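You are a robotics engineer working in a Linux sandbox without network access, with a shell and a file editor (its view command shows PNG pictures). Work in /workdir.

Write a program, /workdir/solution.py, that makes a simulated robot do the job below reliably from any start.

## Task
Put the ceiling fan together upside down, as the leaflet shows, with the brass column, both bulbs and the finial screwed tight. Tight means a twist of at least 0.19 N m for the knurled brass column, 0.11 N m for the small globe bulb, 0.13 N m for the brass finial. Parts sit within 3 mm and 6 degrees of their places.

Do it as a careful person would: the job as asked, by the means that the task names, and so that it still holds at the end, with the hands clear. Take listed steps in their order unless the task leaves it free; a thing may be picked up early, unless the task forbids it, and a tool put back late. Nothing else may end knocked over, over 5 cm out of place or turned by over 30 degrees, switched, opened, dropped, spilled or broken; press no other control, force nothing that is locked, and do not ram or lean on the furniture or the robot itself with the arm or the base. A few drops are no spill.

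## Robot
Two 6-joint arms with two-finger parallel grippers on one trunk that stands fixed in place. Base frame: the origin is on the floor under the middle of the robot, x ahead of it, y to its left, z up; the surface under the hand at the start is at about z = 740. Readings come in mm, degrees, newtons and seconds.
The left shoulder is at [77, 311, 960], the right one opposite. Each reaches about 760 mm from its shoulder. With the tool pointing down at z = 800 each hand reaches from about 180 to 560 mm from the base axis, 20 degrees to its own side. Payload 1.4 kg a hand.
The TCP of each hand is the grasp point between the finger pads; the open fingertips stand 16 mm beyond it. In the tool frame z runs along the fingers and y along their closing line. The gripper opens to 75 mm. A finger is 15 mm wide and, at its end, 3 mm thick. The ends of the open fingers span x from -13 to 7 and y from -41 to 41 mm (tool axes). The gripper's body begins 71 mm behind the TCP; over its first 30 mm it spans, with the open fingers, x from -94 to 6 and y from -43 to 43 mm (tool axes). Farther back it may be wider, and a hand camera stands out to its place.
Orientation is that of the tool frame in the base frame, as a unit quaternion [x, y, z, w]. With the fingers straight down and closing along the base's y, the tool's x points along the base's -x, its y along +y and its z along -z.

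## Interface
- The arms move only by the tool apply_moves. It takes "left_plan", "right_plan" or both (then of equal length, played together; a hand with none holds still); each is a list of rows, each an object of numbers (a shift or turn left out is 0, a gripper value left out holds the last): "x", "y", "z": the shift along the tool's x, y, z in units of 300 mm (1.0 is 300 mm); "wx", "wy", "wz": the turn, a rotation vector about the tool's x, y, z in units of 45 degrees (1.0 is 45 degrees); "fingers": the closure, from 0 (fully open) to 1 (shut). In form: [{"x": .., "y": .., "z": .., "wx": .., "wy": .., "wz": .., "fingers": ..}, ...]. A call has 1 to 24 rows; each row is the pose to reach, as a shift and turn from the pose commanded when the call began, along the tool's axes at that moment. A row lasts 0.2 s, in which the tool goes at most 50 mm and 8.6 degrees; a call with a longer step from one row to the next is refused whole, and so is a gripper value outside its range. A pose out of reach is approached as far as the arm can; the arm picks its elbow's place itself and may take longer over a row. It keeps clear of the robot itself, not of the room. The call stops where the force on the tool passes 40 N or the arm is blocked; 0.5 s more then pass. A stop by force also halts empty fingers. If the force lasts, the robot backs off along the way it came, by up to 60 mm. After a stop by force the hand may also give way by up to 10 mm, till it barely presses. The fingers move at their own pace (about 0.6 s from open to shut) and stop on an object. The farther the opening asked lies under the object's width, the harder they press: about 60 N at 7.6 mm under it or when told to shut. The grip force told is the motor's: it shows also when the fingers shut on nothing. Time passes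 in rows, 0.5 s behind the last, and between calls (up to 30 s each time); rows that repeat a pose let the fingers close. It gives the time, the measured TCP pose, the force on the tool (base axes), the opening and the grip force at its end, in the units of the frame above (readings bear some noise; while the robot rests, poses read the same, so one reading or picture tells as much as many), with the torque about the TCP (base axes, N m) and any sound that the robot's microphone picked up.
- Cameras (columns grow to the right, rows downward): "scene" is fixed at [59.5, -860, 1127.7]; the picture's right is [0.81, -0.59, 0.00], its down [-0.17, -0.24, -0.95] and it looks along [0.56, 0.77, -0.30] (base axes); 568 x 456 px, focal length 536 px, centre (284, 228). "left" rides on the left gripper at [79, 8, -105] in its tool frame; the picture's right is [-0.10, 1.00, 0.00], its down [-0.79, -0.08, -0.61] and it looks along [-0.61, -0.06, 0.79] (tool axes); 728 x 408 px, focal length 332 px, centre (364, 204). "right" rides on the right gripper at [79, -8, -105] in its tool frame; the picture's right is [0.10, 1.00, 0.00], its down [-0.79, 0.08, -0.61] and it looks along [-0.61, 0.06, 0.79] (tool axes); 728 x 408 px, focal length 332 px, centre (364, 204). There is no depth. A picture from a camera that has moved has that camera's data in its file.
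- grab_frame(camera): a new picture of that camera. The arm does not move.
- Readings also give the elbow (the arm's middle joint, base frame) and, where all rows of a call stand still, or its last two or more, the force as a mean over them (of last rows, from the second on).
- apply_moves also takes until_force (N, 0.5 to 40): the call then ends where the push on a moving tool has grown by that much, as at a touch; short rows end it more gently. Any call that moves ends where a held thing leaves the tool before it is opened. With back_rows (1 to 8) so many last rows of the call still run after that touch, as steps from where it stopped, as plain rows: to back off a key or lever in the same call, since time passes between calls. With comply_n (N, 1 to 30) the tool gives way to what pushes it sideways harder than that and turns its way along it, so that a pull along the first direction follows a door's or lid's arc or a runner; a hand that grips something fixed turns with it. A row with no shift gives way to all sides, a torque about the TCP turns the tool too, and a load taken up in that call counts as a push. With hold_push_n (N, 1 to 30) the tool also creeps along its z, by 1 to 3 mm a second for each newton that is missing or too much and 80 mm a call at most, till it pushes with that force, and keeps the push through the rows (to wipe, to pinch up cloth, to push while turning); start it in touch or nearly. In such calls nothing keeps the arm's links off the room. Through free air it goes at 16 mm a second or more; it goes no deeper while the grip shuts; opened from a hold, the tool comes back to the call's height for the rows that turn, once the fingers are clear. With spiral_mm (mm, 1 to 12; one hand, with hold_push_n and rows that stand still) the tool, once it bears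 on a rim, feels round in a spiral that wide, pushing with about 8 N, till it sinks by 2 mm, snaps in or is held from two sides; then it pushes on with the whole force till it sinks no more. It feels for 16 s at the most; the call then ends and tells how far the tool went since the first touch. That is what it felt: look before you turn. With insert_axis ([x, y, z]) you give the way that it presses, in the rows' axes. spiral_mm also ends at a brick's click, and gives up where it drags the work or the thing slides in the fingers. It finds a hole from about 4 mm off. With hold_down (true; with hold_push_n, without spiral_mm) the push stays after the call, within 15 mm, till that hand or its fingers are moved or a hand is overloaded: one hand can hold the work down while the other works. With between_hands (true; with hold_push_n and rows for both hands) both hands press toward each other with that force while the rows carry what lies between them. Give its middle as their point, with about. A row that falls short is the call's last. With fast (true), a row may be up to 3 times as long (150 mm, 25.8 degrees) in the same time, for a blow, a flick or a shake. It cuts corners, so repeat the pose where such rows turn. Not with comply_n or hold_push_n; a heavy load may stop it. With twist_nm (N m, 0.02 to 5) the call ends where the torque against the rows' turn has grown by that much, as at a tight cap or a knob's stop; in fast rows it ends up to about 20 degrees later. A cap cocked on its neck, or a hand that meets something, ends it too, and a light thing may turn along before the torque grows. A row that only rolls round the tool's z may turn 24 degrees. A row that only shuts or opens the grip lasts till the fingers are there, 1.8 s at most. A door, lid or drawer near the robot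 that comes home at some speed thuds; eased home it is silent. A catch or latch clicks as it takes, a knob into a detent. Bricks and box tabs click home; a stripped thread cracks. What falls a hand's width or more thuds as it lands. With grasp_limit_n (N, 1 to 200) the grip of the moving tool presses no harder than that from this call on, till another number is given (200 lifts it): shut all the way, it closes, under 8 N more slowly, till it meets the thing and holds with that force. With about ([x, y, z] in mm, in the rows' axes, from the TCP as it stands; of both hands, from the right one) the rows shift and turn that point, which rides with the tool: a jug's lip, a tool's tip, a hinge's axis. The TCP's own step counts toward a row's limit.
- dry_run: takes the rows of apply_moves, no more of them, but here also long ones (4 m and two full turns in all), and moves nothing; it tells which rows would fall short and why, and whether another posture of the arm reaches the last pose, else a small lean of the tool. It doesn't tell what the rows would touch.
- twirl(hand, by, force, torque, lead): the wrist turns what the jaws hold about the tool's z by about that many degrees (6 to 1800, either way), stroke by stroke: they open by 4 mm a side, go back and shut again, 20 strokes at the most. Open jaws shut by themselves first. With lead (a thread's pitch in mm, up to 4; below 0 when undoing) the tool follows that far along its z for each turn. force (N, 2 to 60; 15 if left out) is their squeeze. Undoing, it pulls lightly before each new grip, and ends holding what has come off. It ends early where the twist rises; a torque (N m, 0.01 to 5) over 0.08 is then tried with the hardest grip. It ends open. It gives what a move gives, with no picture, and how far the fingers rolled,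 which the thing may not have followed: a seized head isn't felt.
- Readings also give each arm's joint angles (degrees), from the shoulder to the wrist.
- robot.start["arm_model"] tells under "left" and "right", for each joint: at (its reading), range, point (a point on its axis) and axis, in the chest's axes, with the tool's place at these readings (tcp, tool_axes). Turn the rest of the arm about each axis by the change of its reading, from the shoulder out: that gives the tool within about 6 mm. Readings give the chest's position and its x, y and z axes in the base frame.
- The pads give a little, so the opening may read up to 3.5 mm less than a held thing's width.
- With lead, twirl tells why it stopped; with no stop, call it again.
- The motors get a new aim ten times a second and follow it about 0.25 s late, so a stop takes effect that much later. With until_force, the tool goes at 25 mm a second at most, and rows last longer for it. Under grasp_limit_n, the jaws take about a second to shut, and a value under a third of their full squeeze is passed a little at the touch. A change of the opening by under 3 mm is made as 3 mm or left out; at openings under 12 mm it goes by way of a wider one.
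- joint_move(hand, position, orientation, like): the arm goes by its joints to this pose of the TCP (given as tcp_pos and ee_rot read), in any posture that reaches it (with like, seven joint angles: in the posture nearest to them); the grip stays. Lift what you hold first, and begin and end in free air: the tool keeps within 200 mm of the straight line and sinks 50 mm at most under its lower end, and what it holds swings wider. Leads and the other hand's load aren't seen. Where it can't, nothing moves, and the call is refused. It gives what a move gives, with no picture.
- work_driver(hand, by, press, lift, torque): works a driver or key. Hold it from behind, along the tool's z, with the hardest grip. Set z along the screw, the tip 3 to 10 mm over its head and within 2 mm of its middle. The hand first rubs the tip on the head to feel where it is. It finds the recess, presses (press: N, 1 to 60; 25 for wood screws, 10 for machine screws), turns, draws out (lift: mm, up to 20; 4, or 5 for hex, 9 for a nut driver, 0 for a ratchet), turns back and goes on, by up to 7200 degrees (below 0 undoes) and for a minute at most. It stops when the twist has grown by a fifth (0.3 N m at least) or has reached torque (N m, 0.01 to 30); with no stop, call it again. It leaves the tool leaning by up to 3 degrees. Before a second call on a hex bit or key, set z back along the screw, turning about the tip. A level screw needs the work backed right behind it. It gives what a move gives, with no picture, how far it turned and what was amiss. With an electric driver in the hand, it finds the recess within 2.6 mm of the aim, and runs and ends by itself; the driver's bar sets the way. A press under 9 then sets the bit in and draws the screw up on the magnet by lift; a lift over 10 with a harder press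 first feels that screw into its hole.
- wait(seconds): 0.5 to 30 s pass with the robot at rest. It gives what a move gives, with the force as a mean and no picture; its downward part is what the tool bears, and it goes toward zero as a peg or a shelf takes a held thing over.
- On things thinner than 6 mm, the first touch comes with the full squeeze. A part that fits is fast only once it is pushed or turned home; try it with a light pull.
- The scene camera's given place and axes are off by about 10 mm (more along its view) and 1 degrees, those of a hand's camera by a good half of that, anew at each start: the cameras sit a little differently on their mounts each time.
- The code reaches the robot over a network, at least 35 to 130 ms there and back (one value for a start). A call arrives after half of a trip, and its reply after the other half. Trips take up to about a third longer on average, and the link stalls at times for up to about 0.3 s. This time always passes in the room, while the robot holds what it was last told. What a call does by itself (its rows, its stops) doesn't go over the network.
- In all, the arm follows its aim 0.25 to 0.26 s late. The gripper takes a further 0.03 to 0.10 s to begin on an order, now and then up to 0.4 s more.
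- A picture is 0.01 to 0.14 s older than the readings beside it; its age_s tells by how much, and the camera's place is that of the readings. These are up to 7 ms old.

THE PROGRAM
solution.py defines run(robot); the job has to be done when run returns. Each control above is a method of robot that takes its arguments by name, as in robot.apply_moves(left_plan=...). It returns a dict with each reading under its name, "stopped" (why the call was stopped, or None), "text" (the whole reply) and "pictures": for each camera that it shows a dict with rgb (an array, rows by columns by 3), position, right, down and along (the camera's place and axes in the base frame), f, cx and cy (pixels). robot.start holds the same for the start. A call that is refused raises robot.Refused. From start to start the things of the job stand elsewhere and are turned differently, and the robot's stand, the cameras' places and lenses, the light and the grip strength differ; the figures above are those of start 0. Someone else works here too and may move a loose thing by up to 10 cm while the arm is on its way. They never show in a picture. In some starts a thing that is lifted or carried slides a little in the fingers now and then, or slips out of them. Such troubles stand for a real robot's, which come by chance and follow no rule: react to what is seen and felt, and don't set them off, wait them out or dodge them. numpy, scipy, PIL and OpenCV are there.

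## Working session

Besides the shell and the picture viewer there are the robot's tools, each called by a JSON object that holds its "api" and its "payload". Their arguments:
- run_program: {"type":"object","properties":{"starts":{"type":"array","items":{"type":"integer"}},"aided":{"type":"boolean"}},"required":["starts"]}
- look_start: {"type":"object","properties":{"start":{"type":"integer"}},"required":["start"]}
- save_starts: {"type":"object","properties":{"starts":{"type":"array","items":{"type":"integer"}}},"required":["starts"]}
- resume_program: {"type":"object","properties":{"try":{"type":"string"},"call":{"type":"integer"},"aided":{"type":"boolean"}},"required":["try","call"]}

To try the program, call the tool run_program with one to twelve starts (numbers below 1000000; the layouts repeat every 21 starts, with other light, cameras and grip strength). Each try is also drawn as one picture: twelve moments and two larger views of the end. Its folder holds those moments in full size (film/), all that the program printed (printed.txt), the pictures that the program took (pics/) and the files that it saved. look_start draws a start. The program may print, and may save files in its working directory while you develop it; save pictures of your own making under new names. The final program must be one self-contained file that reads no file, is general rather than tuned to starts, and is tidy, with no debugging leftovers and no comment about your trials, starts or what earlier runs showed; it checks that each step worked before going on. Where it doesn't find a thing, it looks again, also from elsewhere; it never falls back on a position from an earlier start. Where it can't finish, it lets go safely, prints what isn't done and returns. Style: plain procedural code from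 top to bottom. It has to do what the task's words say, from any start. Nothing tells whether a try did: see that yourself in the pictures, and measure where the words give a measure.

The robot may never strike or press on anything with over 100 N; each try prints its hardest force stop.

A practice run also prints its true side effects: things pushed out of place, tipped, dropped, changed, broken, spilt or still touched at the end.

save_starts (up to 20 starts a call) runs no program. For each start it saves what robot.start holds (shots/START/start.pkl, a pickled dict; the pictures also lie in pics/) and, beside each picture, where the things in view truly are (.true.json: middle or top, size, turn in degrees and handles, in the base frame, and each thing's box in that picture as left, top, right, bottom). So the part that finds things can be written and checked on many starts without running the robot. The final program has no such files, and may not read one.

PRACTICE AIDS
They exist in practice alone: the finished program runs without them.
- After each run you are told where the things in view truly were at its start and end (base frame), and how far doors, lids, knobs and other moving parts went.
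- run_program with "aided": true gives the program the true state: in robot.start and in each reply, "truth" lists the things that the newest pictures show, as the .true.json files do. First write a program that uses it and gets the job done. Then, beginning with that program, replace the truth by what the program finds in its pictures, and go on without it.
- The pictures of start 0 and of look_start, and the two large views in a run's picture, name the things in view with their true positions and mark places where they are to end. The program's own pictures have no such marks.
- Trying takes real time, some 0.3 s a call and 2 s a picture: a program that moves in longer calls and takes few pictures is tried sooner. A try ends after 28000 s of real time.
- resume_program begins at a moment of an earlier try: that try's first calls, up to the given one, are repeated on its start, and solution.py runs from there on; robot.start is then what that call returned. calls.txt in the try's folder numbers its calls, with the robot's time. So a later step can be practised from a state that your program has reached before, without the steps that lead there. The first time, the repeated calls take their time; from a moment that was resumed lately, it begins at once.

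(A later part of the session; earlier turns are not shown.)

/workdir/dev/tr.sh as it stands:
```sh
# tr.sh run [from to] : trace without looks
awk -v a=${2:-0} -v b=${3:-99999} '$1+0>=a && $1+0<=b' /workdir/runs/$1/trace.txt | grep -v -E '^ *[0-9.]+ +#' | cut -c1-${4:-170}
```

{"api": "run_program", "payload": {"starts": [43,47,51,55,49,50,54,59,44,48,53,56], "aided": true}}

```text
start 43: the program ran to its end; ended at 803 s after 407 calls; force stops 0; side effects: none; picture: runs/016_start43/film.png
truly, at the start (base frame, mm): ceiling fan motor middle [563.0, -44.0, 835.0], turned -90.0 degrees; fan paddle middle [507.0, 406.0, 764.0], turned 0.0 degrees; fan paddle middle [506.0, 281.0, 764.0], turned 0.0 degrees; fan paddle middle [504.0, -369.0, 764.0], turned 0.0 degrees; fan paddle middle [503.0, -494.0, 764.0], turned 0.0 degrees; hub cover middle [564.0, 141.0, 766.0], turned -90.0 degrees; lamp pan middle [740.0, 345.0, 762.0], turned -90.0 degrees; amber lamp shade middle [737.0, -435.0, 801.0], turned -90.0 degrees; thick black washer middle [419.0, -101.0, 753.0], turned -64.0 degrees; knurled brass column middle [393.0, 2.0, 799.0], turned -90.0 degrees; small globe bulb middle [433.0, -263.0, 761.0], turned 77.0 degrees; small globe bulb middle [659.0, -174.0, 761.0], turned 89.0 degrees; brass finial middle [431.0, -178.0, 761.0], turned 91.0 degrees; tan felt board middle [583.0, -44.0, 756.0], turned -90.0 degrees
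truly, at the end (base frame, mm): ceiling fan motor middle [563.0, -44.0, 835.0], turned -90.0 degrees; fan paddle middle [507.0, 406.0, 764.0], turned 0.0 degrees; fan paddle middle [506.0, 281.0, 764.0], turned 0.0 degrees; fan paddle middle [504.0, -369.0, 764.0], turned 0.0 degrees; fan paddle middle [503.0, -494.0, 764.0], turned 0.0 degrees; hub cover middle [564.0, 141.0, 766.0], turned -90.0 degrees; lamp pan middle [740.0, 345.0, 762.0], turned -90.0 degrees; amber lamp shade middle [564.0, -44.0, 934.0], turned 107.0 degrees; thick black washer middle [419.0, -101.0, 753.0], turned -64.0 degrees; knurled brass column middle [563.0, -44.0, 960.0], turned -72.0 degrees; small globe bulb middle [433.0, -263.0, 761.0], turned 77.0 degrees; small globe bulb middle [659.0, -174.0, 761.0], turned 89.0 degrees; brass finial middle [431.0, -178.0, 761.0], turned 91.0 degrees; tan felt board middle [583.0, -44.0, 756.0], turned -90.0 degrees

start 47: the program ran to its end; ended at 482 s after 253 calls; force stops 0; side effects: none; picture: runs/016_start47/film.png
truly, at the start (base frame, mm): ceiling fan motor middle [563.0, -46.0, 835.0], turned -89.0 degrees; fan paddle middle [500.0, 403.0, 764.0], turned 1.0 degrees; fan paddle middle [502.0, 278.0, 764.0], turned 1.0 degrees; fan paddle middle [509.0, -372.0, 764.0], turned 1.0 degrees; fan paddle middle [510.0, -497.0, 764.0], turned 1.0 degrees; hub cover middle [561.0, 139.0, 766.0], turned -89.0 degrees; lamp pan middle [734.0, 346.0, 762.0], turned -89.0 degrees; amber lamp shade middle [770.0, -322.0, 801.0], turned -91.0 degrees; thick black washer middle [354.0, 64.0, 753.0], turned -67.0 degrees; knurled brass column middle [393.0, -3.0, 799.0], turned -89.0 degrees; small globe bulb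 middle [351.0, -276.0, 760.0], turned 143.0 degrees; small globe bulb middle [643.0, -270.0, 761.0], turned 136.0 degrees; brass finial middle [483.0, -261.0, 761.0], turned -113.0 degrees
truly, at the end (base frame, mm): ceiling fan motor middle [563.0, -47.0, 835.0], turned -90.0 degrees; fan paddle middle [500.0, 403.0, 764.0], turned 1.0 degrees; fan paddle middle [502.0, 278.0, 764.0], turned 1.0 degrees; fan paddle middle [509.0, -372.0, 764.0], turned 1.0 degrees; fan paddle middle [510.0, -497.0, 764.0], turned 1.0 degrees; hub cover middle [561.0, 139.0, 766.0], turned -89.0 degrees; lamp pan middle [734.0, 346.0, 762.0], turned -89.0 degrees; amber lamp shade middle [770.0, -322.0, 801.0], turned -91.0 degrees; thick black washer middle [354.0, 64.0, 753.0], turned -67.0 degrees; knurled brass column middle [643.0, -179.0, 761.0], turned 61.0 degrees; small globe bulb middle [351.0, -276.0, 760.0], turned 143.0 degrees; small globe bulb middle [643.0, -270.0, 761.0], turned 136.0 degrees; brass finial middle [483.0, -261.0, 761.0], turned -113.0 degrees; tan felt board middle [583.0, -46.0, 756.0], turned -89.0 degrees; ceiling fan leaflet middle [974.0, -23.0, 873.0], turned -87.0 degrees
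CRASH Failed('the fingers did not get the column')

start 51: the program ran to its end; ended at 484 s after 307 calls; force stops 0; side effects: none; picture: runs/016_start51/film.png
truly, at the start (base frame, mm): ceiling fan motor middle [565.0, -50.0, 835.0], turned -90.0 degrees; fan paddle middle [507.0, 400.0, 764.0], turned 0.0 degrees; fan paddle middle [507.0, 275.0, 764.0], turned 0.0 degrees; fan paddle middle [507.0, -375.0, 764.0], turned 0.0 degrees; fan paddle middle [506.0, -500.0, 764.0], turned 0.0 degrees; hub cover middle [565.0, 135.0, 766.0], turned -90.0 degrees; lamp pan middle [740.0, 340.0, 762.0], turned -90.0 degrees; amber lamp shade middle [740.0, -440.0, 801.0], turned -90.0 degrees; thick black washer middle [343.0, -78.0, 753.0], turned -99.0 degrees; knurled brass column middle [395.0, -5.0, 799.0], turned -90.0 degrees; small globe bulb middle [426.0, -131.0, 761.0], turned 128.0 degrees; small globe bulb middle [680.0, -239.0, 761.0], turned -166.0 degrees; brass finial middle [363.0, -205.0, 761.0], turned 51.0 degrees
truly, at the end (base frame, mm): ceiling fan motor middle [564.0, -50.0, 835.0], turned -90.0 degrees; fan paddle middle [507.0, 400.0, 764.0], turned 0.0 degrees; fan paddle middle [507.0, 275.0, 764.0], turned 0.0 degrees; fan paddle middle [506.0, -375.0, 764.0], turned 0.0 degrees; fan paddle middle [506.0, -500.0, 764.0], turned 0.0 degrees; hub cover middle [565.0, 135.0, 766.0], turned -90.0 degrees; lamp pan middle [740.0, 340.0, 762.0], turned -90.0 degrees; amber lamp shade middle [740.0, -440.0, 801.0], turned -90.0 degrees; thick black washer middle [343.0, -78.0, 753.0], turned -99.0 degrees; knurled brass column middle [564.0, -50.0, 960.0], turned -103.0 degrees; small globe bulb middle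 [426.0, -131.0, 761.0], turned 127.0 degrees; small globe bulb middle [680.0, -238.0, 761.0], turned -166.0 degrees; brass finial middle [564.0, -50.0, 1017.0], turned 59.0 degrees; tan felt board middle [585.0, -50.0, 756.0], turned -90.0 degrees

start 55: the program ran to its end; ended at 824 s after 404 calls; force stops 0; side effects: none; picture: runs/016_start55/film.png
truly, at the start (base frame, mm): ceiling fan motor middle [565.0, -50.0, 835.0], turned -90.0 degrees; fan paddle middle [507.0, 400.0, 764.0], turned 0.0 degrees; fan paddle middle [507.0, 275.0, 764.0], turned 0.0 degrees; fan paddle middle [507.0, -375.0, 764.0], turned 0.0 degrees; fan paddle middle [506.0, -500.0, 764.0], turned 0.0 degrees; hub cover middle [565.0, 135.0, 766.0], turned -90.0 degrees; lamp pan middle [740.0, 340.0, 762.0], turned -90.0 degrees; amber lamp shade middle [765.0, -377.0, 801.0], turned 65.0 degrees; thick black washer middle [397.0, 56.0, 753.0], turned -140.0 degrees; knurled brass column middle [395.0, -5.0, 799.0], turned -90.0 degrees; small globe bulb middle [518.0, -164.0, 761.0], turned 94.0 degrees; small globe bulb middle [574.0, -203.0, 761.0], turned 93.0 degrees; brass finial middle [448.0, -282.0, 761.0], turned 177.0 degrees; tan felt board middle [585.0, -50.0, 756.0], turned -90.0 degrees
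truly, at the end (base frame, mm): ceiling fan motor middle [563.0, -52.0, 835.0], turned -93.0 degrees; fan paddle middle [507.0, 400.0, 764.0], turned 0.0 degrees; fan paddle middle [507.0, 275.0, 764.0], turned 0.0 degrees; fan paddle middle [506.0, -375.0, 764.0], turned 0.0 degrees; fan paddle middle [506.0, -500.0, 764.0], turned 0.0 degrees; hub cover middle [565.0, 135.0, 766.0], turned -90.0 degrees; lamp pan middle [740.0, 340.0, 762.0], turned -90.0 degrees; amber lamp shade middle [765.0, -377.0, 801.0], turned 65.0 degrees; thick black washer middle [397.0, 56.0, 753.0], turned -140.0 degrees; knurled brass column middle [563.0, -52.0, 960.0], turned -172.0 degrees; small globe bulb middle [518.0, -164.0, 761.0], turned 94.0 degrees; small globe bulb middle [574.0, -203.0, 761.0], turned 93.0 degrees; brass finial middle [814.0, 67.0, 759.0], turned 24.0 degrees

start 49: the program ran to its end; ended at 827 s after 437 calls; force stops 0; side effects: none; picture: runs/016_start49/film.png
truly, at the start (base frame, mm): ceiling fan motor middle [565.0, -50.0, 835.0], turned -90.0 degrees; fan paddle middle [507.0, 400.0, 764.0], turned 0.0 degrees; fan paddle middle [507.0, 275.0, 764.0], turned 0.0 degrees; fan paddle middle [507.0, -375.0, 764.0], turned 0.0 degrees; fan paddle middle [506.0, -500.0, 764.0], turned 0.0 degrees; hub cover middle [565.0, 135.0, 766.0], turned -90.0 degrees; lamp pan middle [740.0, 340.0, 762.0], turned -90.0 degrees; amber lamp shade middle [740.0, -440.0, 801.0], turned -90.0 degrees; thick black washer middle [347.0, 53.0, 753.0], turned -104.0 degrees; knurled brass column middle [395.0, -5.0, 799.0], turned -90.0 degrees; small globe bulb middle [449.0, -233.0, 761.0], turned -77.0 degrees; small globe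 bulb middle [667.0, -271.0, 761.0], turned 34.0 degrees; brass finial middle [493.0, -292.0, 761.0], turned -126.0 degrees
truly, at the end (base frame, mm): ceiling fan motor middle [564.0, -51.0, 835.0], turned -91.0 degrees; fan paddle middle [507.0, 400.0, 764.0], turned 0.0 degrees; fan paddle middle [507.0, 275.0, 764.0], turned 0.0 degrees; fan paddle middle [506.0, -375.0, 764.0], turned 0.0 degrees; fan paddle middle [506.0, -500.0, 764.0], turned 0.0 degrees; hub cover middle [565.0, 135.0, 766.0], turned -90.0 degrees; lamp pan middle [740.0, 340.0, 762.0], turned -90.0 degrees; amber lamp shade middle [740.0, -440.0, 801.0], turned -90.0 degrees; thick black washer middle [347.0, 53.0, 753.0], turned -104.0 degrees; knurled brass column middle [564.0, -51.0, 960.0], turned 177.0 degrees; small globe bulb middle [448.0, -233.0, 761.0], turned -77.0 degrees; small globe bulb middle [667.0, -271.0, 761.0], turned 34.0 degrees; brass finial middle [857.0, -7.0, 750.0], turned 140.0 degrees
CRASH Failed('the finial is out of reach')

start 50: the program ran to its end; ended at 568 s after 388 calls; force stops 0; side effects: fan bulb a is still touched; picture: runs/016_start50/film.png
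truly, at the start (base frame, mm): ceiling fan motor middle [519.0, -14.0, 835.0], turned -88.0 degrees; fan paddle middle [447.0, 434.0, 764.0], turned 2.0 degrees; fan paddle middle [451.0, 309.0, 764.0], turned 2.0 degrees; fan paddle middle [470.0, -341.0, 764.0], turned 2.0 degrees; fan paddle middle [474.0, -466.0, 764.0], turned 2.0 degrees; hub cover middle [513.0, 170.0, 766.0], turned -88.0 degrees; lamp pan middle [682.0, 381.0, 762.0], turned -88.0 degrees; amber lamp shade middle [706.0, -399.0, 801.0], turned -88.0 degrees; thick black washer middle [359.0, 109.0, 753.0], turned -144.0 degrees; knurled brass column middle [348.0, 25.0, 799.0], turned -88.0 degrees; small globe bulb middle [482.0, -225.0, 761.0], turned 151.0 degrees; small globe bulb middle [658.0, -145.0, 761.0], turned -77.0 degrees; brass finial middle [428.0, -136.0, 761.0], turned 66.0 degrees; tan felt board middle [539.0, -14.0, 756.0], turned -88.0 degrees
truly, at the end (base frame, mm): ceiling fan motor middle [519.0, -16.0, 835.0], turned -90.0 degrees; fan paddle middle [447.0, 434.0, 764.0], turned 2.0 degrees; fan paddle middle [451.0, 309.0, 764.0], turned 2.0 degrees; fan paddle middle [470.0, -341.0, 764.0], turned 2.0 degrees; fan paddle middle [474.0, -466.0, 764.0], turned 2.0 degrees; hub cover middle [518.0, -16.0, 867.0], turned -121.0 degrees; lamp pan middle [519.0, -16.0, 897.0], turned -94.0 degrees; amber lamp shade middle [705.0, -399.0, 801.0], turned -88.0 degrees; thick black washer middle [359.0, 109.0, 753.0], turned -144.0 degrees; knurled brass column middle [348.0, 25.0, 799.0], turned -88.0 degrees; small globe bulb middle [515.0, -63.0, 922.0], turned 37.0 degrees; small globe bulb middle [522.0, 31.0, 922.0], turned 48.0 degrees; brass finial middle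 [428.0, -136.0, 761.0], turned 66.0 degrees; tan felt board middle [539.0, -14.0, 756.0], turned -88.0 degrees; ceiling fan leaflet middle [939.0, 16.0, 873.0], turned -90.0 degrees

start 54: the program ran to its end; ended at 559 s after 361 calls; force stops 0; side effects: fan bulb a is still touched; picture: runs/016_start54/film.png
truly, at the start (base frame, mm): ceiling fan motor middle [515.0, 1.0, 835.0], turned -89.0 degrees; fan paddle middle [450.0, 450.0, 764.0], turned 1.0 degrees; fan paddle middle [452.0, 325.0, 764.0], turned 1.0 degrees; fan paddle middle [462.0, -325.0, 764.0], turned 1.0 degrees; fan paddle middle [464.0, -450.0, 764.0], turned 1.0 degrees; hub cover middle [512.0, 186.0, 766.0], turned -89.0 degrees; lamp pan middle [684.0, 394.0, 762.0], turned -89.0 degrees; amber lamp shade middle [696.0, -386.0, 801.0], turned -89.0 degrees; thick black washer middle [332.0, -42.0, 753.0], turned 159.0 degrees; knurled brass column middle [344.0, 43.0, 799.0], turned -89.0 degrees; small globe bulb middle [407.0, -213.0, 761.0], turned -128.0 degrees; small globe bulb middle [540.0, -165.0, 761.0], turned -117.0 degrees; brass finial middle [492.0, -115.0, 761.0], turned -27.0 degrees; tan felt board middle [535.0, 1.0, 756.0], turned -89.0 degrees
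truly, at the end (base frame, mm): ceiling fan motor middle [514.0, 1.0, 835.0], turned -89.0 degrees; fan paddle middle [450.0, 450.0, 764.0], turned 1.0 degrees; fan paddle middle [452.0, 325.0, 764.0], turned 1.0 degrees; fan paddle middle [462.0, -325.0, 764.0], turned 1.0 degrees; fan paddle middle [464.0, -450.0, 764.0], turned 1.0 degrees; hub cover middle [513.0, 1.0, 867.0], turned -123.0 degrees; lamp pan middle [514.0, 1.0, 897.0], turned -94.0 degrees; amber lamp shade middle [696.0, -386.0, 801.0], turned -89.0 degrees; thick black washer middle [332.0, -42.0, 753.0], turned 159.0 degrees; knurled brass column middle [344.0, 44.0, 799.0], turned -89.0 degrees; small globe bulb middle [511.0, -46.0, 922.0], turned 53.0 degrees; small globe bulb middle [517.0, 48.0, 922.0], turned 55.0 degrees; brass finial middle [492.0, -115.0, 761.0], turned -27.0 degrees; tan felt board middle [535.0, 1.0, 756.0], turned -89.0 degrees; ceiling fan leaflet middle [919.0, -56.0, 873.0], turned -92.0 degrees

start 59: the program ran to its end; ended at 595 s after 369 calls; force stops 0; side effects: fan bulb a is still touched; picture: runs/016_start59/film.png
truly, at the start (base frame, mm): ceiling fan motor middle [515.0, 0.0, 835.0], turned -90.0 degrees; fan paddle middle [457.0, 450.0, 764.0], turned 0.0 degrees; fan paddle middle [457.0, 325.0, 764.0], turned 0.0 degrees; fan paddle middle [457.0, -325.0, 764.0], turned 0.0 degrees; fan paddle middle [457.0, -450.0, 764.0], turned 0.0 degrees; hub cover middle [515.0, 185.0, 766.0], turned -90.0 degrees; lamp pan middle [690.0, 390.0, 762.0], turned -90.0 degrees; amber lamp shade middle [727.0, -340.0, 801.0], turned 19.0 degrees; thick black washer middle [312.0, -26.0, 753.0], turned 169.0 degrees; knurled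 brass column middle [345.0, 45.0, 799.0], turned -90.0 degrees; small globe bulb middle [459.0, -225.0, 761.0], turned 158.0 degrees; small globe bulb middle [667.0, -55.0, 761.0], turned 2.0 degrees; brass finial middle [332.0, -121.0, 761.0], turned 49.0 degrees; tan felt board middle [535.0, 0.0, 756.0], turned -90.0 degrees
truly, at the end (base frame, mm): ceiling fan motor middle [515.0, 0.0, 835.0], turned -90.0 degrees; fan paddle middle [457.0, 450.0, 764.0], turned 0.0 degrees; fan paddle middle [457.0, 325.0, 764.0], turned 0.0 degrees; fan paddle middle [456.0, -325.0, 764.0], turned 0.0 degrees; fan paddle middle [456.0, -450.0, 764.0], turned 0.0 degrees; hub cover middle [514.0, 0.0, 867.0], turned -108.0 degrees; lamp pan middle [515.0, 0.0, 897.0], turned -93.0 degrees; amber lamp shade middle [727.0, -340.0, 801.0], turned 19.0 degrees; thick black washer middle [312.0, -26.0, 753.0], turned 169.0 degrees; knurled brass column middle [345.0, 45.0, 799.0], turned -90.0 degrees; small globe bulb middle [512.0, -48.0, 922.0], turned 56.0 degrees; small globe bulb middle [518.0, 46.0, 923.0], turned 32.0 degrees; brass finial middle [332.0, -121.0, 761.0], turned 49.0 degrees; tan felt board middle [535.0, 0.0, 756.0], turned -90.0 degrees; ceiling fan leaflet middle [914.0, 25.0, 873.0], turned -91.0 degrees

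start 44: the program ran to its end; ended at 1125 s after 617 calls; force stops 0; side effects: fan column on the floor; picture: runs/016_start44/film.png
truly, at the start (base frame, mm): ceiling fan motor middle [565.0, -50.0, 835.0], turned -90.0 degrees; fan paddle middle [507.0, 400.0, 764.0], turned 0.0 degrees; fan paddle middle [507.0, 275.0, 764.0], turned 0.0 degrees; fan paddle middle [507.0, -375.0, 764.0], turned 0.0 degrees; fan paddle middle [506.0, -500.0, 764.0], turned 0.0 degrees; hub cover middle [565.0, 135.0, 766.0], turned -90.0 degrees; lamp pan middle [743.0, 397.0, 762.0], turned 91.0 degrees; amber lamp shade middle [779.0, -489.0, 801.0], turned -101.0 degrees; thick black washer middle [345.0, -117.0, 753.0], turned -82.0 degrees; knurled brass column middle [395.0, -5.0, 799.0], turned -90.0 degrees; small globe bulb middle [481.0, -172.0, 761.0], turned 9.0 degrees; small globe bulb middle [729.0, -37.0, 761.0], turned 50.0 degrees; brass finial middle [539.0, -167.0, 761.0], turned 86.0 degrees; tan felt board middle [585.0, -50.0, 756.0], turned -90.0 degrees
truly, at the end (base frame, mm): ceiling fan motor middle [565.0, -50.0, 835.0], turned -90.0 degrees; fan paddle middle [507.0, 400.0, 764.0], turned 0.0 degrees; fan paddle middle [507.0, 275.0, 764.0], turned 0.0 degrees; fan paddle middle [507.0, -375.0, 764.0], turned 0.0 degrees; fan paddle middle [507.0, -500.0, 764.0], turned 0.0 degrees; hub cover middle [565.0, 135.0, 766.0], turned -90.0 degrees; lamp pan middle [743.0, 397.0, 762.0], turned 91.0 degrees; amber lamp shade middle [779.0, -489.0, 801.0], turned -101.0 degrees; thick black washer middle [345.0, -117.0, 753.0], turned -82.0 degrees; small globe bulb middle [481.0, -172.0, 761.0], turned 9.0 degrees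; small globe bulb middle [729.0, -37.0, 761.0], turned 50.0 degrees; brass finial middle [539.0, -167.0, 761.0], turned 86.0 degrees
Stopped, as the column is nowhere to be seen. Not done: paddle 1, paddle 2, paddle 3, paddle 4, cover, pan, column, bulb 1, bulb 2, shade, washer, finial.

start 48: the program ran to its end; ended at 718 s after 456 calls; force stops 0; side effects: fan paddle is still touched; picture: runs/016_start48/film.png
truly, at the start (base frame, mm): ceiling fan motor middle [515.0, 0.0, 835.0], turned -90.0 degrees; fan paddle middle [457.0, 450.0, 764.0], turned 0.0 degrees; fan paddle middle [457.0, 325.0, 764.0], turned 0.0 degrees; fan paddle middle [457.0, -325.0, 764.0], turned 0.0 degrees; fan paddle middle [457.0, -450.0, 764.0], turned 0.0 degrees; hub cover middle [447.0, 181.0, 766.0], turned -175.0 degrees; lamp pan middle [690.0, 390.0, 762.0], turned -90.0 degrees; amber lamp shade middle [710.0, -329.0, 801.0], turned 151.0 degrees; thick black washer middle [324.0, -42.0, 753.0], turned 32.0 degrees; knurled brass column middle [345.0, 45.0, 799.0], turned -90.0 degrees; small globe bulb middle [446.0, -198.0, 761.0], turned 172.0 degrees; small globe bulb middle [539.0, -171.0, 761.0], turned -129.0 degrees; brass finial middle [328.0, -188.0, 761.0], turned -110.0 degrees; tan felt board middle [535.0, 0.0, 756.0], turned -90.0 degrees
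truly, at the end (base frame, mm): ceiling fan motor middle [485.0, -4.0, 835.0], turned -18.0 degrees; fan paddle middle [334.0, -79.0, 831.0], turned -153.0 degrees; fan paddle middle [407.0, 151.0, 828.0], turned 117.0 degrees; fan paddle middle [640.0, 74.0, 828.0], turned 27.0 degrees; fan paddle middle [563.0, -159.0, 828.0], turned -63.0 degrees; hub cover middle [483.0, -413.0, 766.0], turned 167.0 degrees; lamp pan middle [690.0, 390.0, 762.0], turned -90.0 degrees; amber lamp shade middle [710.0, -329.0, 801.0], turned 151.0 degrees; thick black washer middle [350.0, -381.0, 753.0], turned -74.0 degrees; knurled brass column middle [345.0, 45.0, 799.0], turned -90.0 degrees; small globe bulb middle [379.0, -208.0, 761.0], turned -134.0 degrees; small globe bulb middle [334.0, -265.0, 761.0], turned 156.0 degrees; brass finial middle [407.0, -133.0, 761.0], turned 27.0 degrees; tan felt board middle [535.0, 0.0, 756.0], turned -90.0 degrees

start 53: the program ran to its end; ended at 684 s after 434 calls; force stops 0; side effects: fan motor is still touched; fan paddle is still touched; picture: runs/016_start53/film.png
truly, at the start (base frame, mm): ceiling fan motor middle [565.0, -50.0, 835.0], turned -90.0 degrees; fan paddle middle [507.0, 400.0, 764.0], turned 0.0 degrees; fan paddle middle [507.0, 275.0, 764.0], turned 0.0 degrees; fan paddle middle [507.0, -375.0, 764.0], turned 0.0 degrees; fan paddle middle [506.0, -500.0, 764.0], turned 0.0 degrees; hub cover middle [565.0, 135.0, 766.0], turned -90.0 degrees; lamp pan middle [740.0, 340.0, 762.0], turned -90.0 degrees; amber lamp shade middle [754.0, -450.0, 801.0], turned -17.0 degrees; thick black washer middle [439.0, -60.0, 753.0], turned -167.0 degrees; knurled brass column middle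 [395.0, -5.0, 799.0], turned -90.0 degrees; small globe bulb middle [452.0, -252.0, 761.0], turned -147.0 degrees; small globe bulb middle [633.0, -182.0, 761.0], turned 8.0 degrees; brass finial middle [355.0, -246.0, 761.0], turned -134.0 degrees; tan felt board middle [585.0, -50.0, 756.0], turned -90.0 degrees
truly, at the end (base frame, mm): ceiling fan motor middle [486.0, -4.0, 835.0], turned -54.0 degrees; fan paddle middle [507.0, 400.0, 764.0], turned 0.0 degrees; fan paddle middle [507.0, 166.0, 822.0], turned 83.0 degrees; fan paddle middle [658.0, -32.0, 828.0], turned -9.0 degrees; fan paddle middle [458.0, -175.0, 828.0], turned -99.0 degrees; hub cover middle [565.0, 135.0, 766.0], turned -90.0 degrees; lamp pan middle [740.0, 340.0, 762.0], turned -90.0 degrees; amber lamp shade middle [754.0, -450.0, 801.0], turned -17.0 degrees; thick black washer middle [403.0, -213.0, 753.0], turned 73.0 degrees; knurled brass column middle [398.0, -438.0, 799.0], turned -113.0 degrees; small globe bulb middle [390.0, -147.0, 761.0], turned 114.0 degrees; small globe bulb middle [395.0, -324.0, 761.0], turned -150.0 degrees; brass finial middle [355.0, -246.0, 761.0], turned -134.0 degrees; tan felt board middle [585.0, -50.0, 756.0], turned -90.0 degrees; cedar block middle [560.0, 75.0, 471.0], turned -90.0 degrees; cedar block middle [560.0, 0.0, 471.0], turned -90.0 degrees

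start 56: the program ran to its end; ended at 710 s after 449 calls; force stops 0; side effects: fan cover is still touched; picture: runs/016_start56/film.png
truly, at the start (base frame, mm): ceiling fan motor middle [565.0, -50.0, 835.0], turned -90.0 degrees; fan paddle middle [507.0, 400.0, 764.0], turned 0.0 degrees; fan paddle middle [507.0, 275.0, 764.0], turned 0.0 degrees; fan paddle middle [507.0, -375.0, 764.0], turned 0.0 degrees; fan paddle middle [506.0, -500.0, 764.0], turned 0.0 degrees; hub cover middle [565.0, 135.0, 766.0], turned -90.0 degrees; lamp pan middle [740.0, 340.0, 762.0], turned -90.0 degrees; amber lamp shade middle [740.0, -440.0, 801.0], turned -90.0 degrees; thick black washer middle [377.0, 119.0, 753.0], turned -105.0 degrees; knurled brass column middle [395.0, -5.0, 799.0], turned -90.0 degrees; small globe bulb middle [468.0, -226.0, 761.0], turned 35.0 degrees; small globe bulb middle [723.0, -42.0, 761.0], turned -19.0 degrees; brass finial middle [469.0, -291.0, 761.0], turned -137.0 degrees
truly, at the end (base frame, mm): ceiling fan motor middle [490.0, 0.0, 835.0], turned -18.0 degrees; fan paddle middle [335.0, -79.0, 828.0], turned -153.0 degrees; fan paddle middle [410.0, 154.0, 829.0], turned 117.0 degrees; fan paddle middle [644.0, 79.0, 828.0], turned 27.0 degrees; fan paddle middle [569.0, -155.0, 828.0], turned -63.0 degrees; hub cover middle [489.0, 0.0, 871.0], turned -83.0 degrees; lamp pan middle [740.0, 340.0, 762.0], turned -90.0 degrees; amber lamp shade middle [740.0, -440.0, 801.0], turned -90.0 degrees; thick black washer middle [400.0, -315.0, 753.0], turned -167.0 degrees; knurled brass column middle [400.0, -437.0, 799.0], turned -111.0 degrees; small globe bulb middle [390.0, -148.0, 761.0], turned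 174.0 degrees; small globe bulb middle [464.0, -395.0, 761.0], turned -134.0 degrees; brass finial middle [469.0, -291.0, 761.0], turned -137.0 degrees; tan felt board middle [585.0, -50.0, 756.0], turned -90.0 degrees
```

```bash
cd /workdir
bash dev/tr.sh 016_start51 60 330 175 | grep -v settle | head -90
```

```text
  60.0   = look_twice [1.3 -1.1 20.3 -0.3 -0.4 0] F[-0.8 -0.2 -1.6] M[0.02 0.02 -0.01] o23.1 g50
  67.8   = line_up [0.5 -0.5 19.9 0.1 -0.3 0] F[-1.5 1.1 -1.4] M[0 -0.02 -0.01] o23.1 g50
  70.0   = sink [-1.3 0.4 9.1 0.7 0.8 0] F[-5.5 2.6 1.4] M[-0.32 -0.29 -0.01] o23.1 g50
  71.7   = sink [-1.8 0 9.2 0.7 0.8 0] F[-1.7 1.5 1.1] M[-0.16 -0.17 -0.03] o23.1 g50
  71.7   = look_twice [-0.6 0.4 9.4 0.4 0.3 0] F[-1.7 1.5 1.1] M[-0.16 -0.17 -0.03] o23.1 g50
  74.1  = sink [-0.6 0.4 10.2 0.3 0.2 0] F[2.2 -1.6 -1] M[0 0.03 0] o23.1 g50
  76.0  = start_thread [-0.6 0.3 9.6 0.3 0.4 0] F[-0.9 1.1 -2.2] M[0.01 -0.01 0] o23.1 g50
  79.5  = let_go [-0.5 0.2 9.8 0.4 0.6 0] F[3.2 -2 0.9] M[-0.01 0.05 -0.01] o36.0 g0 motor[565 -50 835] y-90 t0 column[565 -50 969] y-81 t0
  79.5 CHECKPOINT scr_column call 52 cpu 13 real 327
  79.5 > screw_tight column
  79.5  = best_turning_grasp left pitch 48 [-34 48 53 33 0 0]
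 101.3  = roll [-0.7 0.5 9.8 0.7 1 0] F[2.4 -1.4 0.5] M[0 -0.02 0.04] o28.2 g0
 111.9  = roll [-0.8 0.5 8.7 0.7 1 0] F[2.5 -2.1 1.1] M[0.02 0.01 0] o28.2 g0
 122.3  = roll [-0.9 0.6 7.7 0.7 1 0] F[0.9 -0.5 -0.2] M[-0.04 -0.04 0.02] o28.2 g0
 132.6  = roll [-0.9 0.6 6.7 0.7 1 0] F[1.2 -0.9 0.4] M[0.01 0.04 -0.04] o28.2 g0
 143.0  = roll [-1 0.7 5.7 0.7 0.9 0] F[2.5 -1.4 0.3] M[0.02 0.01 0] o28.2 g0
 153.3  = roll [-1 0.7 4.7 0.7 0.9 0] F[1 0.3 0.6] M[0 0.01 -0.01] o28.2 g0
 163.9  = roll [-1 0.7 3.9 0.7 0.9 0] F[1.2 -1.4 -0.7] M[0.04 -0.02 0.02] o28.2 g0
 174.3  = roll [-1.1 0.8 2.8 0.7 0.9 0] F[1.4 -1.2 -0.1] M[0 -0.01 0.01] o28.2 g0
 184.7  = roll [-1.1 0.8 1.9 0.7 0.9 0] F[0.2 -1 0.4] M[-0.01 -0.03 0.02] o28.2 g0
 195.0  = roll [-1.1 0.8 0.7 0.7 0.9 0] F[-0.7 -0.2 -0.8] M[0.01 0.02 0.03] o28.2 g0
 198.0  = close_on F[0.7 0.7 0.2] M[-0.08 0.02 -0.02] o23.5 g16 [21.5 -0.2 29.9 -51.2 -123.9 22.4] motor[565 -50 835] y-90 t0 column[565 -50 960] y-85 t0
 199.6  = swing -1 yaw -35.0 [-1.2 0.8 0.7 0.7 0.9 0] F[-0.8 0.5 -1.1] M[-0.04 -0.02 0.05] o23.5 g16
 199.6    twist 0.06 went -0.6 motor[565 -50 835] y-90 t0 column[565 -50 960] y-86 t0
 201.3  = swing -1 yaw -35.9 [-1.2 0.8 0.8 0.7 0.9 0] F[1.6 -0.8 0] M[-0.08 0.05 0.04] o23.5 g17
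 201.3    twist 0.12 went -0.8 motor[565 -50 835] y-90 t0 column[565 -50 960] y-86 t0
 202.9  = swing -1 yaw -36.4 [-1.2 0.9 0.8 0.7 0.9 0] F[0.1 -0.3 -0.3] M[-0.11 0.08 0.09] o23.5 g17
 202.9    twist 0.18 went -0.6 motor[565 -50 835] y-90 t0 column[565 -50 960] y-87 t0
 204.6  = swing -1 yaw -37.4 [-1.2 0.9 0.8 0.7 0.9 0] F[0.7 0 -0.1] M[-0.1 0.07 0.11] o23.5 g17
 204.6    twist 0.24 went -0.9 motor[565 -50 835] y-90 t0 column[565 -50 960] y-88 t0
 206.4  = swing -1 yaw -38.6 [-1.2 0.9 0.8 0.6 0.9 0] F[1.9 0.2 0.2] M[-0.09 0.07 0.11] o23.5 g17
 206.4    twist 0.3 went -1.2 motor[565 -50 835] y-90 t0 column[565 -50 960] y-89 t0
 208.2  = swing -1 yaw -39.8 [-1.2 0.9 0.8 0.6 0.8 0] F[2.2 -0.5 -0.2] M[-0.08 0.11 0.1] o23.5 g17
 208.2    twist 0.3 went -1.2 motor[565 -50 835] y-90 t0 column[565 -50 960] y-90 t0
 209.9  = swing -1 yaw -41.1 [-1.2 0.9 0.8 0.6 0.8 0] F[1.6 1.1 -0.2] M[-0.1 0.08 0.1] o23.5 g16
 209.9    twist 0.3 went -1.3 motor[565 -50 835] y-90 t0 column[565 -50 960] y-91 t0
 211.6  = swing -1 yaw -42.3 [-1.2 0.9 0.9 0.6 0.8 0] F[0.5 -0.1 -0.2] M[-0.11 0.09 0.08] o23.5 g16
 211.6    twist 0.3 went -1.1 motor[565 -50 835] y-90 t0 column[565 -50 960] y-91 t0
 214.1  = close_on F[0.7 0.1 0.1] M[-0.08 0.07 0.03] o23.1 g48 [21.5 -0.3 30.2 -59.6 -120.7 25.9] motor[565 -50 835] y-90 t0 column[565 -50 960] y-91 t0
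 215.6  = swing -1 yaw -42.8 [-1.2 0.9 0.9 0.6 0.8 0] F[1 0.1 0.8] M[-0.04 0.11 0.04] o23.1 g48
 215.6    twist 0.24 went -0.8 motor[565 -50 835] y-90 t0 column[565 -50 960] y-91 t0
 217.3  = swing -1 yaw -43.7 [-1.2 1 0.9 0.6 0.8 0] F[1.4 -0.4 -0.3] M[-0.01 0.25 0.12] o23.1 g48
 217.3    twist 0.32 went -0.9 motor[565 -50 835] y-90 t0 column[565 -50 960] y-92 t0
 219.1  = swing -1 yaw -45.2 [-1.2 1 0.9 0.6 0.8 0] F[-0.2 -0.2 -0.4] M[0.05 0.19 0.12] o23.1 g48
 219.1    twist 0.4 went -1.4 motor[565 -50 835] y-90 t0 column[565 -50 960] y-93 t0
 220.8  = swing -1 yaw -46.4 [-1.2 1 0.9 0.6 0.8 0] F[0.5 0.4 0.8] M[-0.02 0.2 0.13] o23.1 g48
 220.8    twist 0.4 went -1.2 motor[565 -50 835] y-90 t0 column[565 -50 960] y-94 t0
 222.6  = swing -1 yaw -47.6 [-1.2 1 0.9 0.6 0.7 0] F[-0.1 1.2 0.9] M[-0.03 0.09 0.2] o23.1 g48
 222.6    twist 0.4 went -1.3 motor[565 -50 835] y-90 t0 column[565 -50 960] y-95 t0
 224.2  = swing -1 yaw -48.8 [-1.2 1 0.9 0.6 0.7 0] F[0.1 0.9 0.2] M[0.02 0.24 0.13] o23.1 g49
 224.2    twist 0.4 went -1.1 motor[565 -50 835] y-90 t0 column[565 -50 960] y-96 t0
 225.9  = swing -1 yaw -50.0 [-1.2 1 0.9 0.6 0.7 0] F[-0.3 1.2 -0.2] M[0.01 0.21 0.21] o23.1 g48
 225.9    twist 0.5 went -1.3 motor[565 -50 835] y-90 t0 column[565 -50 960] y-98 t0
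 227.6  = swing -1 yaw -51.4 [-1.1 1 0.9 0.6 0.7 0] F[-0.6 0.8 0] M[-0.01 0.2 0.2] o23.1 g48
 227.6    twist 0.5 went -1.3 motor[565 -50 835] y-90 t0 column[565 -50 960] y-99 t0
 229.5  = swing -1 yaw -52.6 [-1.1 1 0.9 0.6 0.7 0] F[-1.8 1 -0.2] M[-0.08 0.14 0.24] o23.1 g48
 229.5    twist 0.5 went -1.2 motor[565 -50 835] y-90 t0 column[565 -50 960] y-100 t0
 231.3  = swing -1 yaw -53.8 [-1.1 1 0.9 0.6 0.6 0] F[-0.4 0.4 -0.2] M[-0.13 0.1 0.25] o23.1 g49
 231.3    twist 0.5 went -1.2 motor[565 -50 835] y-90 t0 column[565 -50 960] y-101 t0
 233.1  = swing -1 yaw -55.3 [-1.1 1 0.9 0.5 0.6 0] F[1.2 0.6 -0.3] M[-0.18 0.1 0.25] o23.1 g48
 233.1    twist 0.6 went -1.5 motor[565 -50 835] y-90 t0 column[565 -50 960] y-102 t0
 234.8  = swing -1 yaw -56.4 [-1 1 0.9 0.5 0.6 0] F[1.7 -0.2 0.7] M[-0.03 0.31 0.25] o23.1 g48
 234.8    twist 0.6 went -1.1 motor[565 -50 835] y-90 t0 column[565 -50 960] y-103 t0
 244.2 CHECKPOINT put_finial call 140 cpu 19 real 1467
 244.2 > put_in finial
 244.2  = best_fitting_grasp 0.55 right [368 -206 772 -53 -152 -15]
 244.2  > take right finial [-9 0 13 0 112 0]
 258.8   = close_on F[-0.5 0 -0.1] M[0.04 -0.03 -0.02] o22.8 g39 [9.2 0 12.8 -0.2 -111.7 0.1] motor[565 -50 835] y-90 t0 finial[363 -205 761] y51 t90
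 271.8  > enter right finial
 274.2   = look_twice [2.2 0.3 26.1 0.5 -1.9 0] F[0.9 0.2 0.3] M[-0.02 0.01 -0.03] o22.8 g38
 277.3   = look_twice [0 -1 16.7 0 -0.5 0] F[0.3 0.3 -0.6] M[-0.01 0.02 0] o22.8 g39
 280.2   = line_up [-0.3 -0.1 16.9 0.2 -0.5 0] F[0.3 -0.3 -0.6] M[0.03 -0.01 0.02] o22.8 g39
 282.4   = sink [0.3 0.1 10.4 -0.1 0.2 0] F[-1.2 -0.9 -0.9] M[0 -0.01 0] o22.8 g39
 287.1   = rub [0.5 -0.3 10 -0.2 0.2 0] F[-2.1 -1 0.8] M[0 0.03 -0.03] o22.8 g39
 287.1   = look_twice [0.6 0.1 10.3 -0.2 0.1 0] F[-2.1 -1 0.8] M[0 0.03 -0.03] o22.8 g39
 291.1   = look_twice [1 -0.3 27.9 0.5 -1.8 0] F[0.2 -0.4 -1] M[0.01 0.01 0] o22.8 g38
 294.1   = look_twice [-1.1 -1.8 15.2 0.1 -0.4 0] F[0.6 0.3 -1.1] M[-0.01 0.03 0.02] o22.8 g39
 297.0   = line_up [-0.4 0.1 17.7 0.5 -0.9 0] F[-1.2 -0.2 -0.4] M[0.04 -0.02 0] o22.8 g39
 299.1   = sink [0.3 0.7 10.7 0.2 -0.2 0] F[-1.1 -1.8 0.4] M[0.04 -0.01 0] o22.8 g39
 303.9   = rub [0.4 0.3 10.3 0.2 -0.2 0] F[-1.4 -1 1.4] M[-0.03 -0.01 0.01] o22.8 g39
 303.9   = look_twice [0.6 0.2 10.5 0.2 -0.3 0] F[-1.4 -1 1.4] M[-0.03 -0.01 0.01] o22.8 g39
 307.9   = look_twice [0.9 0.6 28.8 0.8 -2 0] F[0.5 0.3 -1.4] M[0 0 0.01] o22.8 g39
 311.0   = look_twice [-0.7 0.2 18.3 0.2 -0.7 0] F[0.2 0.3 -0.3] M[-0.01 0.03 0.03] o22.8 g39
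 311.0   = line_up [-0.7 0.2 18.3 0.2 -0.7 0] F[0.2 0.3 -0.3] M[-0.01 0.03 0.03] o22.8 g39
 313.6   = sink [0.2 0.9 10.7 -0.1 0 0] F[-1.1 -0.7 -1.5] M[0.01 -0.01 0] o22.8 g39
 318.4   = rub [1.4 1.1 10.3 0 -0.2 0] F[-0.1 -1.2 -1] M[-0.01 -0.02 -0.02] o22.8 g39
 318.4   = look_twice [2.1 0.2 11.1 0 -0.3 0] F[-0.1 -1.2 -1] M[-0.01 -0.02 -0.02] o22.8 g39
 322.4   = look_twice [0.5 -0.1 27.3 0.5 -1.9 0] F[-0.3 0.2 -1.1] M[0 -0.04 0.02] o22.8 g39
 325.4   = look_twice [-0.3 -0.7 18.5 0.4 -0.6 0] F[-1.1 -0.2 -0.7] M[-0.01 0.01 0.01] o22.8 g39
 325.4   = line_up [-0.3 -0.7 18.5 0.4 -0.6 0] F[-1.1 -0.2 -0.7] M[-0.01 0.01 0.01] o22.8 g39
```

```bash
cd /workdir; bash dev/tr.sh 016_start51 326 500 175 | grep -v -E 'settle|swing|look_twice' | cut -c1-150; for s in 43 47 55 49 50 54 59; do echo == $s; grep -E 'roll|best_turn' runs/016_start$s/trace.txt | awk '{ if ($3=="roll") printf "%s ", $6; else printf "\n%s %s %s %s %s %s %s %s %s: ",$4,$5,$6,$7,$8,$9,$10,$11,$12 }'; echo; done
```

```text
 328.0   = sink [0.6 0 10.8 0.1 0.1 0] F[-1.5 -0.4 0.3] M[-0.02 0 0] o22.8 g39
 332.8   = rub [0.6 0.1 10.6 0.1 0.1 0] F[-2 -0.9 1.4] M[0.01 0 -0.01] o22.8 g39
 342.8   = line_up [-0.8 -0.3 19 0.3 -1.1 0] F[0.4 -0.3 -1.1] M[0.04 -0.03 0.02] o22.8 g40
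 345.0   = sink [0 0.5 10.4 -0.1 -0.3 0] F[-1.8 -0.8 -0.2] M[-0.04 0 0.02] o22.8 g39
 349.8   = rub [-0.4 0 7.3 -0.3 0.2 0] F[-1.5 -1.2 0.8] M[-0.1 -0.01 0.01] o22.8 g38
 352.4  = sink [-0.9 0.2 7.3 -0.3 0 0] F[1.4 0.8 -1] M[0.01 -0.06 0.03] o22.8 g38
 354.2  = start_thread [-0.5 -0.3 6.9 -0.2 -0.1 0] F[1.2 0.4 -0.5] M[-0.03 0.02 0.02] o22.8 g38
 357.8  = let_go [-0.1 0.3 6.6 0.1 -0.3 0] F[0.8 0.1 0.7] M[-0.04 0.03 0.02] o35.7 g0 motor[565 -50 835] y-90 t0 finial[565 -50 1020] y172 t0
 357.8 CHECKPOINT scr_finial call 220 cpu 28 real 2160
 357.8 > screw_tight finial
 357.8  = best_turning_grasp left pitch 62 [-33 35 69 15 8 4]
 380.3  = roll [-0.1 0.3 6.3 -0.2 -0.4 0] F[-0.6 0.1 -0.5] M[-0.02 -0.09 0.02] o28.2 g0
 390.8  = roll [-0.2 0.3 2.6 -0.2 -0.4 0] F[0.5 -1.2 -1.3] M[-0.04 -0.04 0] o28.2 g0
 393.7  = close_on F[1 -0.6 -0.1] M[0 0.02 -0.02] o23.8 g17 [4.7 0 12.4 -75.6 -98.5 44.9] motor[565 -50 835] y-90 t0 finial[565 -50 1019] y47 t0
 395.3    twist 0.06 went -0.6 motor[565 -50 835] y-90 t0 finial[565 -50 1019] y47 t0
 397.1    twist 0.12 went -0.8 motor[565 -50 835] y-90 t0 finial[565 -50 1019] y46 t0
 398.9    twist 0.18 went -0.7 motor[565 -50 835] y-90 t0 finial[565 -50 1019] y45 t0
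 400.7    twist 0.24 went -0.9 motor[565 -50 835] y-90 t0 finial[564 -50 1019] y44 t0
 402.6    twist 0.3 went -1.4 motor[565 -50 835] y-90 t0 finial[565 -50 1019] y43 t0
 404.4    twist 0.3 went -1.5 motor[565 -50 835] y-90 t0 finial[565 -50 1019] y41 t0
 406.2    twist 0.3 went -1.3 motor[565 -50 835] y-90 t0 finial[565 -50 1019] y40 t0
 408.0    twist 0.3 went -1.4 motor[565 -50 835] y-90 t0 finial[565 -50 1019] y39 t0
 409.8    twist 0.3 went -1.3 motor[565 -50 835] y-90 t0 finial[565 -50 1019] y38 t0
 411.6    twist 0.3 went -1.4 motor[565 -50 835] y-90 t0 finial[565 -50 1019] y36 t0
 413.5    twist 0.3 went -1.4 motor[565 -50 835] y-90 t0 finial[565 -50 1019] y35 t0
 415.3    twist 0.3 went -1.4 motor[565 -50 835] y-90 t0 finial[565 -50 1019] y34 t0
 417.8  = close_on F[1.5 -0.5 0.3] M[-0.07 0.13 -0.02] o23.5 g48 [4.4 -0.1 12.4 -87.7 -88.7 53.1] motor[565 -50 835] y-90 t0 finial[565 -50 1019] y34 
 419.5    twist 0.24 went -1.0 motor[565 -50 835] y-90 t0 finial[565 -50 1019] y33 t0
 421.3    twist 0.32 went -1.1 motor[565 -50 835] y-90 t0 finial[564 -50 1019] y32 t0
 423.1    twist 0.4 went -1.5 motor[565 -50 835] y-90 t0 finial[564 -50 1019] y30 t0
 425.0    twist 0.4 went -1.5 motor[565 -50 835] y-90 t0 finial[564 -50 1019] y29 t0
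 426.8    twist 0.4 went -1.6 motor[565 -50 835] y-90 t0 finial[565 -50 1019] y27 t0
 428.7    twist 0.4 went -1.3 motor[565 -50 835] y-90 t0 finial[564 -50 1019] y26 t0
 430.4    twist 0.4 went -1.1 motor[565 -50 835] y-90 t0 finial[564 -50 1019] y25 t0
 432.1    twist 0.5 went -1.7 motor[565 -50 835] y-90 t0 finial[564 -50 1019] y24 t0
 433.8    twist 0.5 went -1.8 motor[565 -50 835] y-90 t0 finial[564 -50 1019] y22 t0
 435.5    twist 0.5 went -1.5 motor[565 -50 835] y-90 t0 finial[564 -50 1019] y21 t0
 437.2    twist 0.5 went -1.4 motor[565 -50 835] y-90 t0 finial[564 -50 1019] y19 t0
 438.9    twist 0.5 went -1.1 motor[565 -50 835] y-90 t0 finial[564 -50 1019] y18 t0
 440.6    twist 0.6 went -1.7 motor[565 -50 835] y-90 t0 finial[564 -50 1019] y17 t0
 442.3    twist 0.6 went -1.3 motor[564 -50 835] y-90 t0 finial[564 -50 1019] y16 t0
 444.0    twist 0.6 went -1.2 motor[564 -50 835] y-90 t0 finial[564 -50 1019] y15 t0
 445.7    twist 0.6 went -1.2 motor[564 -50 835] y-90 t0 finial[564 -50 1019] y14 t0
 463.5  = roll [-0.2 0.3 2.1 -0.7 -0.4 0] F[1.9 -1.1 -0.1] M[0 -0.03 -0.03] o28.2 g0
 473.9  = roll [-0.2 0.3 1.3 -0.7 -0.4 0] F[-0.1 0.1 0.2] M[-0.02 -0.04 -0.03] o28.2 g0
 479.6 TIME UP
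 479.6 END ['column'] cpu 35 real 3320
== 43

left pitch 48 [-34 43 62 28 1 0]: 9.9 8.3 7 6 4.7 3.6 2.4 1.3 
== 47

left pitch 48 [-35 43 60 30 0 -1]: 10.2 8.3 6.3 4.3 2.3 0.3 
left pitch 48 [-35 44 61 29 0 -1]: 0 
left pitch 48 [-35 44 61 29 0 -1]: 0 
left pitch 48 [-35 44 61 29 0 -1]: 0 
left pitch 48 [-35 44 61 29 0 -1]: 0 
left pitch 48 [-35 44 61 29 0 -1]: 0 
left pitch 48 [-35 44 61 29 0 -1]: 0 
left pitch 48 [-35 44 61 29 0 -1]: 0 
left pitch 48 [-35 44 61 29 0 -1]: 0 
== 55

left pitch 48 [-35 44 59 30 0 0]: 10.4 9.2 8.1 7 6.3 5.4 4.3 3.2 2.5 1.6 
== 49

left pitch 48 [-34 45 57 31 0 0]: 10.2 8.9 7.7 6.7 5.6 4.6 3.3 2.2 0.9 
== 50

left pitch 58 [-31 19 109 -6 1 0]: 3.6 0.8 0 -2.5 
right pitch 58 [27 16 113 -7 -4 -2]: 4 2 0 -0.6 
== 54

left pitch 58 [-30 18 111 -7 2 1]: 3.9 1.9 0 -1.3 -2.7 
right pitch 58 [28 16 113 -8 -3 -2]: 4.1 3.5 2.7 1.9 1 0.2 -0.7 -1.4 
== 59

left pitch 58 [-27 22 105 -5 4 3]: 3.8 1.8 0 -2.3 
right pitch 58 [27 21 106 -5 -4 -3]: 4.1 2.1 0.1 
```

```bash
cd /workdir; for s in 43 47 55 49 50 54 59; do echo == $s; grep -E 'SOUND|FAILED|STOPPED|CHECKPOINT|forget|END|TIME UP' runs/016_start$s/trace.txt | cut -c1-130 | uniq -f1 | head -24; done
```

```text
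== 43
  34.8 CHECKPOINT put_column call 18 cpu 13 real 108
  93.2 CHECKPOINT scr_column call 58 cpu 17 real 374
 227.4 CHECKPOINT put_shade call 118 cpu 20 real 1279
 277.0  = forget shade
 277.0  FAILED in let_go : the shade has not stayed in its seat
 309.1  = forget bulb 1
 317.5  = forget pan
 346.6   = forget shade
 346.6   FAILED in take : the shade is not where it was
 392.6  = forget bulb 1
 416.2  = forget pan
 416.2  = forget cover
 416.2  = forget paddle 3
 416.2  = forget paddle 4
 433.9   = forget shade
 433.9   FAILED in take : the shade is not where it was
 475.4  = forget bulb 1
 500.7   = forget shade
 500.7   FAILED in take : the shade is not where it was
 543.5  = forget bulb 1
 567.6  = forget pan
 567.6  = forget cover
 567.6  = forget paddle 3
 567.6  = forget paddle 4
== 47
  33.9 CHECKPOINT put_column call 18 cpu 10 real 103
  82.6 CHECKPOINT scr_column call 53 cpu 15 real 338
 174.7  FAILED in close_on : the fingers did not get the column
 482.0 END [] cpu 33 real 1336
== 55
  34.8 CHECKPOINT put_column call 18 cpu 13 real 105
  83.1 CHECKPOINT scr_column call 54 cpu 17 real 374
 272.7 CHECKPOINT put_finial call 150 cpu 24 real 1756
 320.0  SOUND heard: thud
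 322.6  = forget finial
 322.6  FAILED in let_go : the finial has not stayed in its seat
 509.6  FAILED in put_in : the finial is nowhere to be seen
 819.6 TIME UP
 819.6 END ['column'] cpu 84 real 3305
== 49
  34.6 CHECKPOINT put_column call 18 cpu 11 real 99
  82.5 CHECKPOINT scr_column call 55 cpu 15 real 326
 257.7 CHECKPOINT put_finial call 147 cpu 21 real 1638
 289.9  FAILED in put_in : no hand can bring the finial to its seat
 361.8  SOUND heard: thud
 364.4  = forget finial
 364.4  FAILED in let_go : the finial has not stayed in its seat
 550.5  FAILED in put_in : the finial is nowhere to be seen
 818.0  FAILED in put_in : the finial is out of reach
 825.0 END ['column'] cpu 84 real 3301
== 50
  29.8 CHECKPOINT put_cover call 18 cpu 9 real 85
  71.2 CHECKPOINT put_pan call 50 cpu 13 real 284
 118.6 CHECKPOINT put_bulb 1 call 83 cpu 17 real 468
 236.0 CHECKPOINT scr_bulb 1 call 162 cpu 28 real 945
 341.0 CHECKPOINT put_bulb 2 call 226 cpu 32 real 1631
 408.6 CHECKPOINT scr_bulb 2 call 272 cpu 38 real 1914
 566.1 TIME UP
 566.1 END ['cover', 'pan', 'bulb 1'] cpu 51 real 3307
== 54
  31.3 CHECKPOINT put_cover call 18 cpu 10 real 97
  77.3 CHECKPOINT put_pan call 52 cpu 15 real 308
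 129.3 CHECKPOINT put_bulb 1 call 87 cpu 19 real 507
 210.1 CHECKPOINT scr_bulb 1 call 143 cpu 29 real 786
 377.2 CHECKPOINT put_bulb 2 call 266 cpu 39 real 1896
 388.1   FAILED in take : the bulb 2 lies otherwise than it seemed
 444.1 CHECKPOINT scr_bulb 2 call 310 cpu 46 real 2179
 557.4 TIME UP
 557.4 END ['cover', 'pan', 'bulb 1'] cpu 51 real 3308
== 59
  32.7 CHECKPOINT put_cover call 18 cpu 10 real 103
  87.0 CHECKPOINT put_pan call 55 cpu 14 real 352
 140.0 CHECKPOINT put_bulb 1 call 91 cpu 19 real 549
 192.1   FAILED in take : the bulb 1 lies otherwise than it seemed
 292.2 CHECKPOINT scr_bulb 1 call 180 cpu 33 real 1165
 403.0 CHECKPOINT put_bulb 2 call 246 cpu 38 real 1928
 511.4 CHECKPOINT scr_bulb 2 call 319 cpu 46 real 2604
 592.7 TIME UP
 592.7 END ['cover', 'pan', 'bulb 1'] cpu 51 real 3305
```

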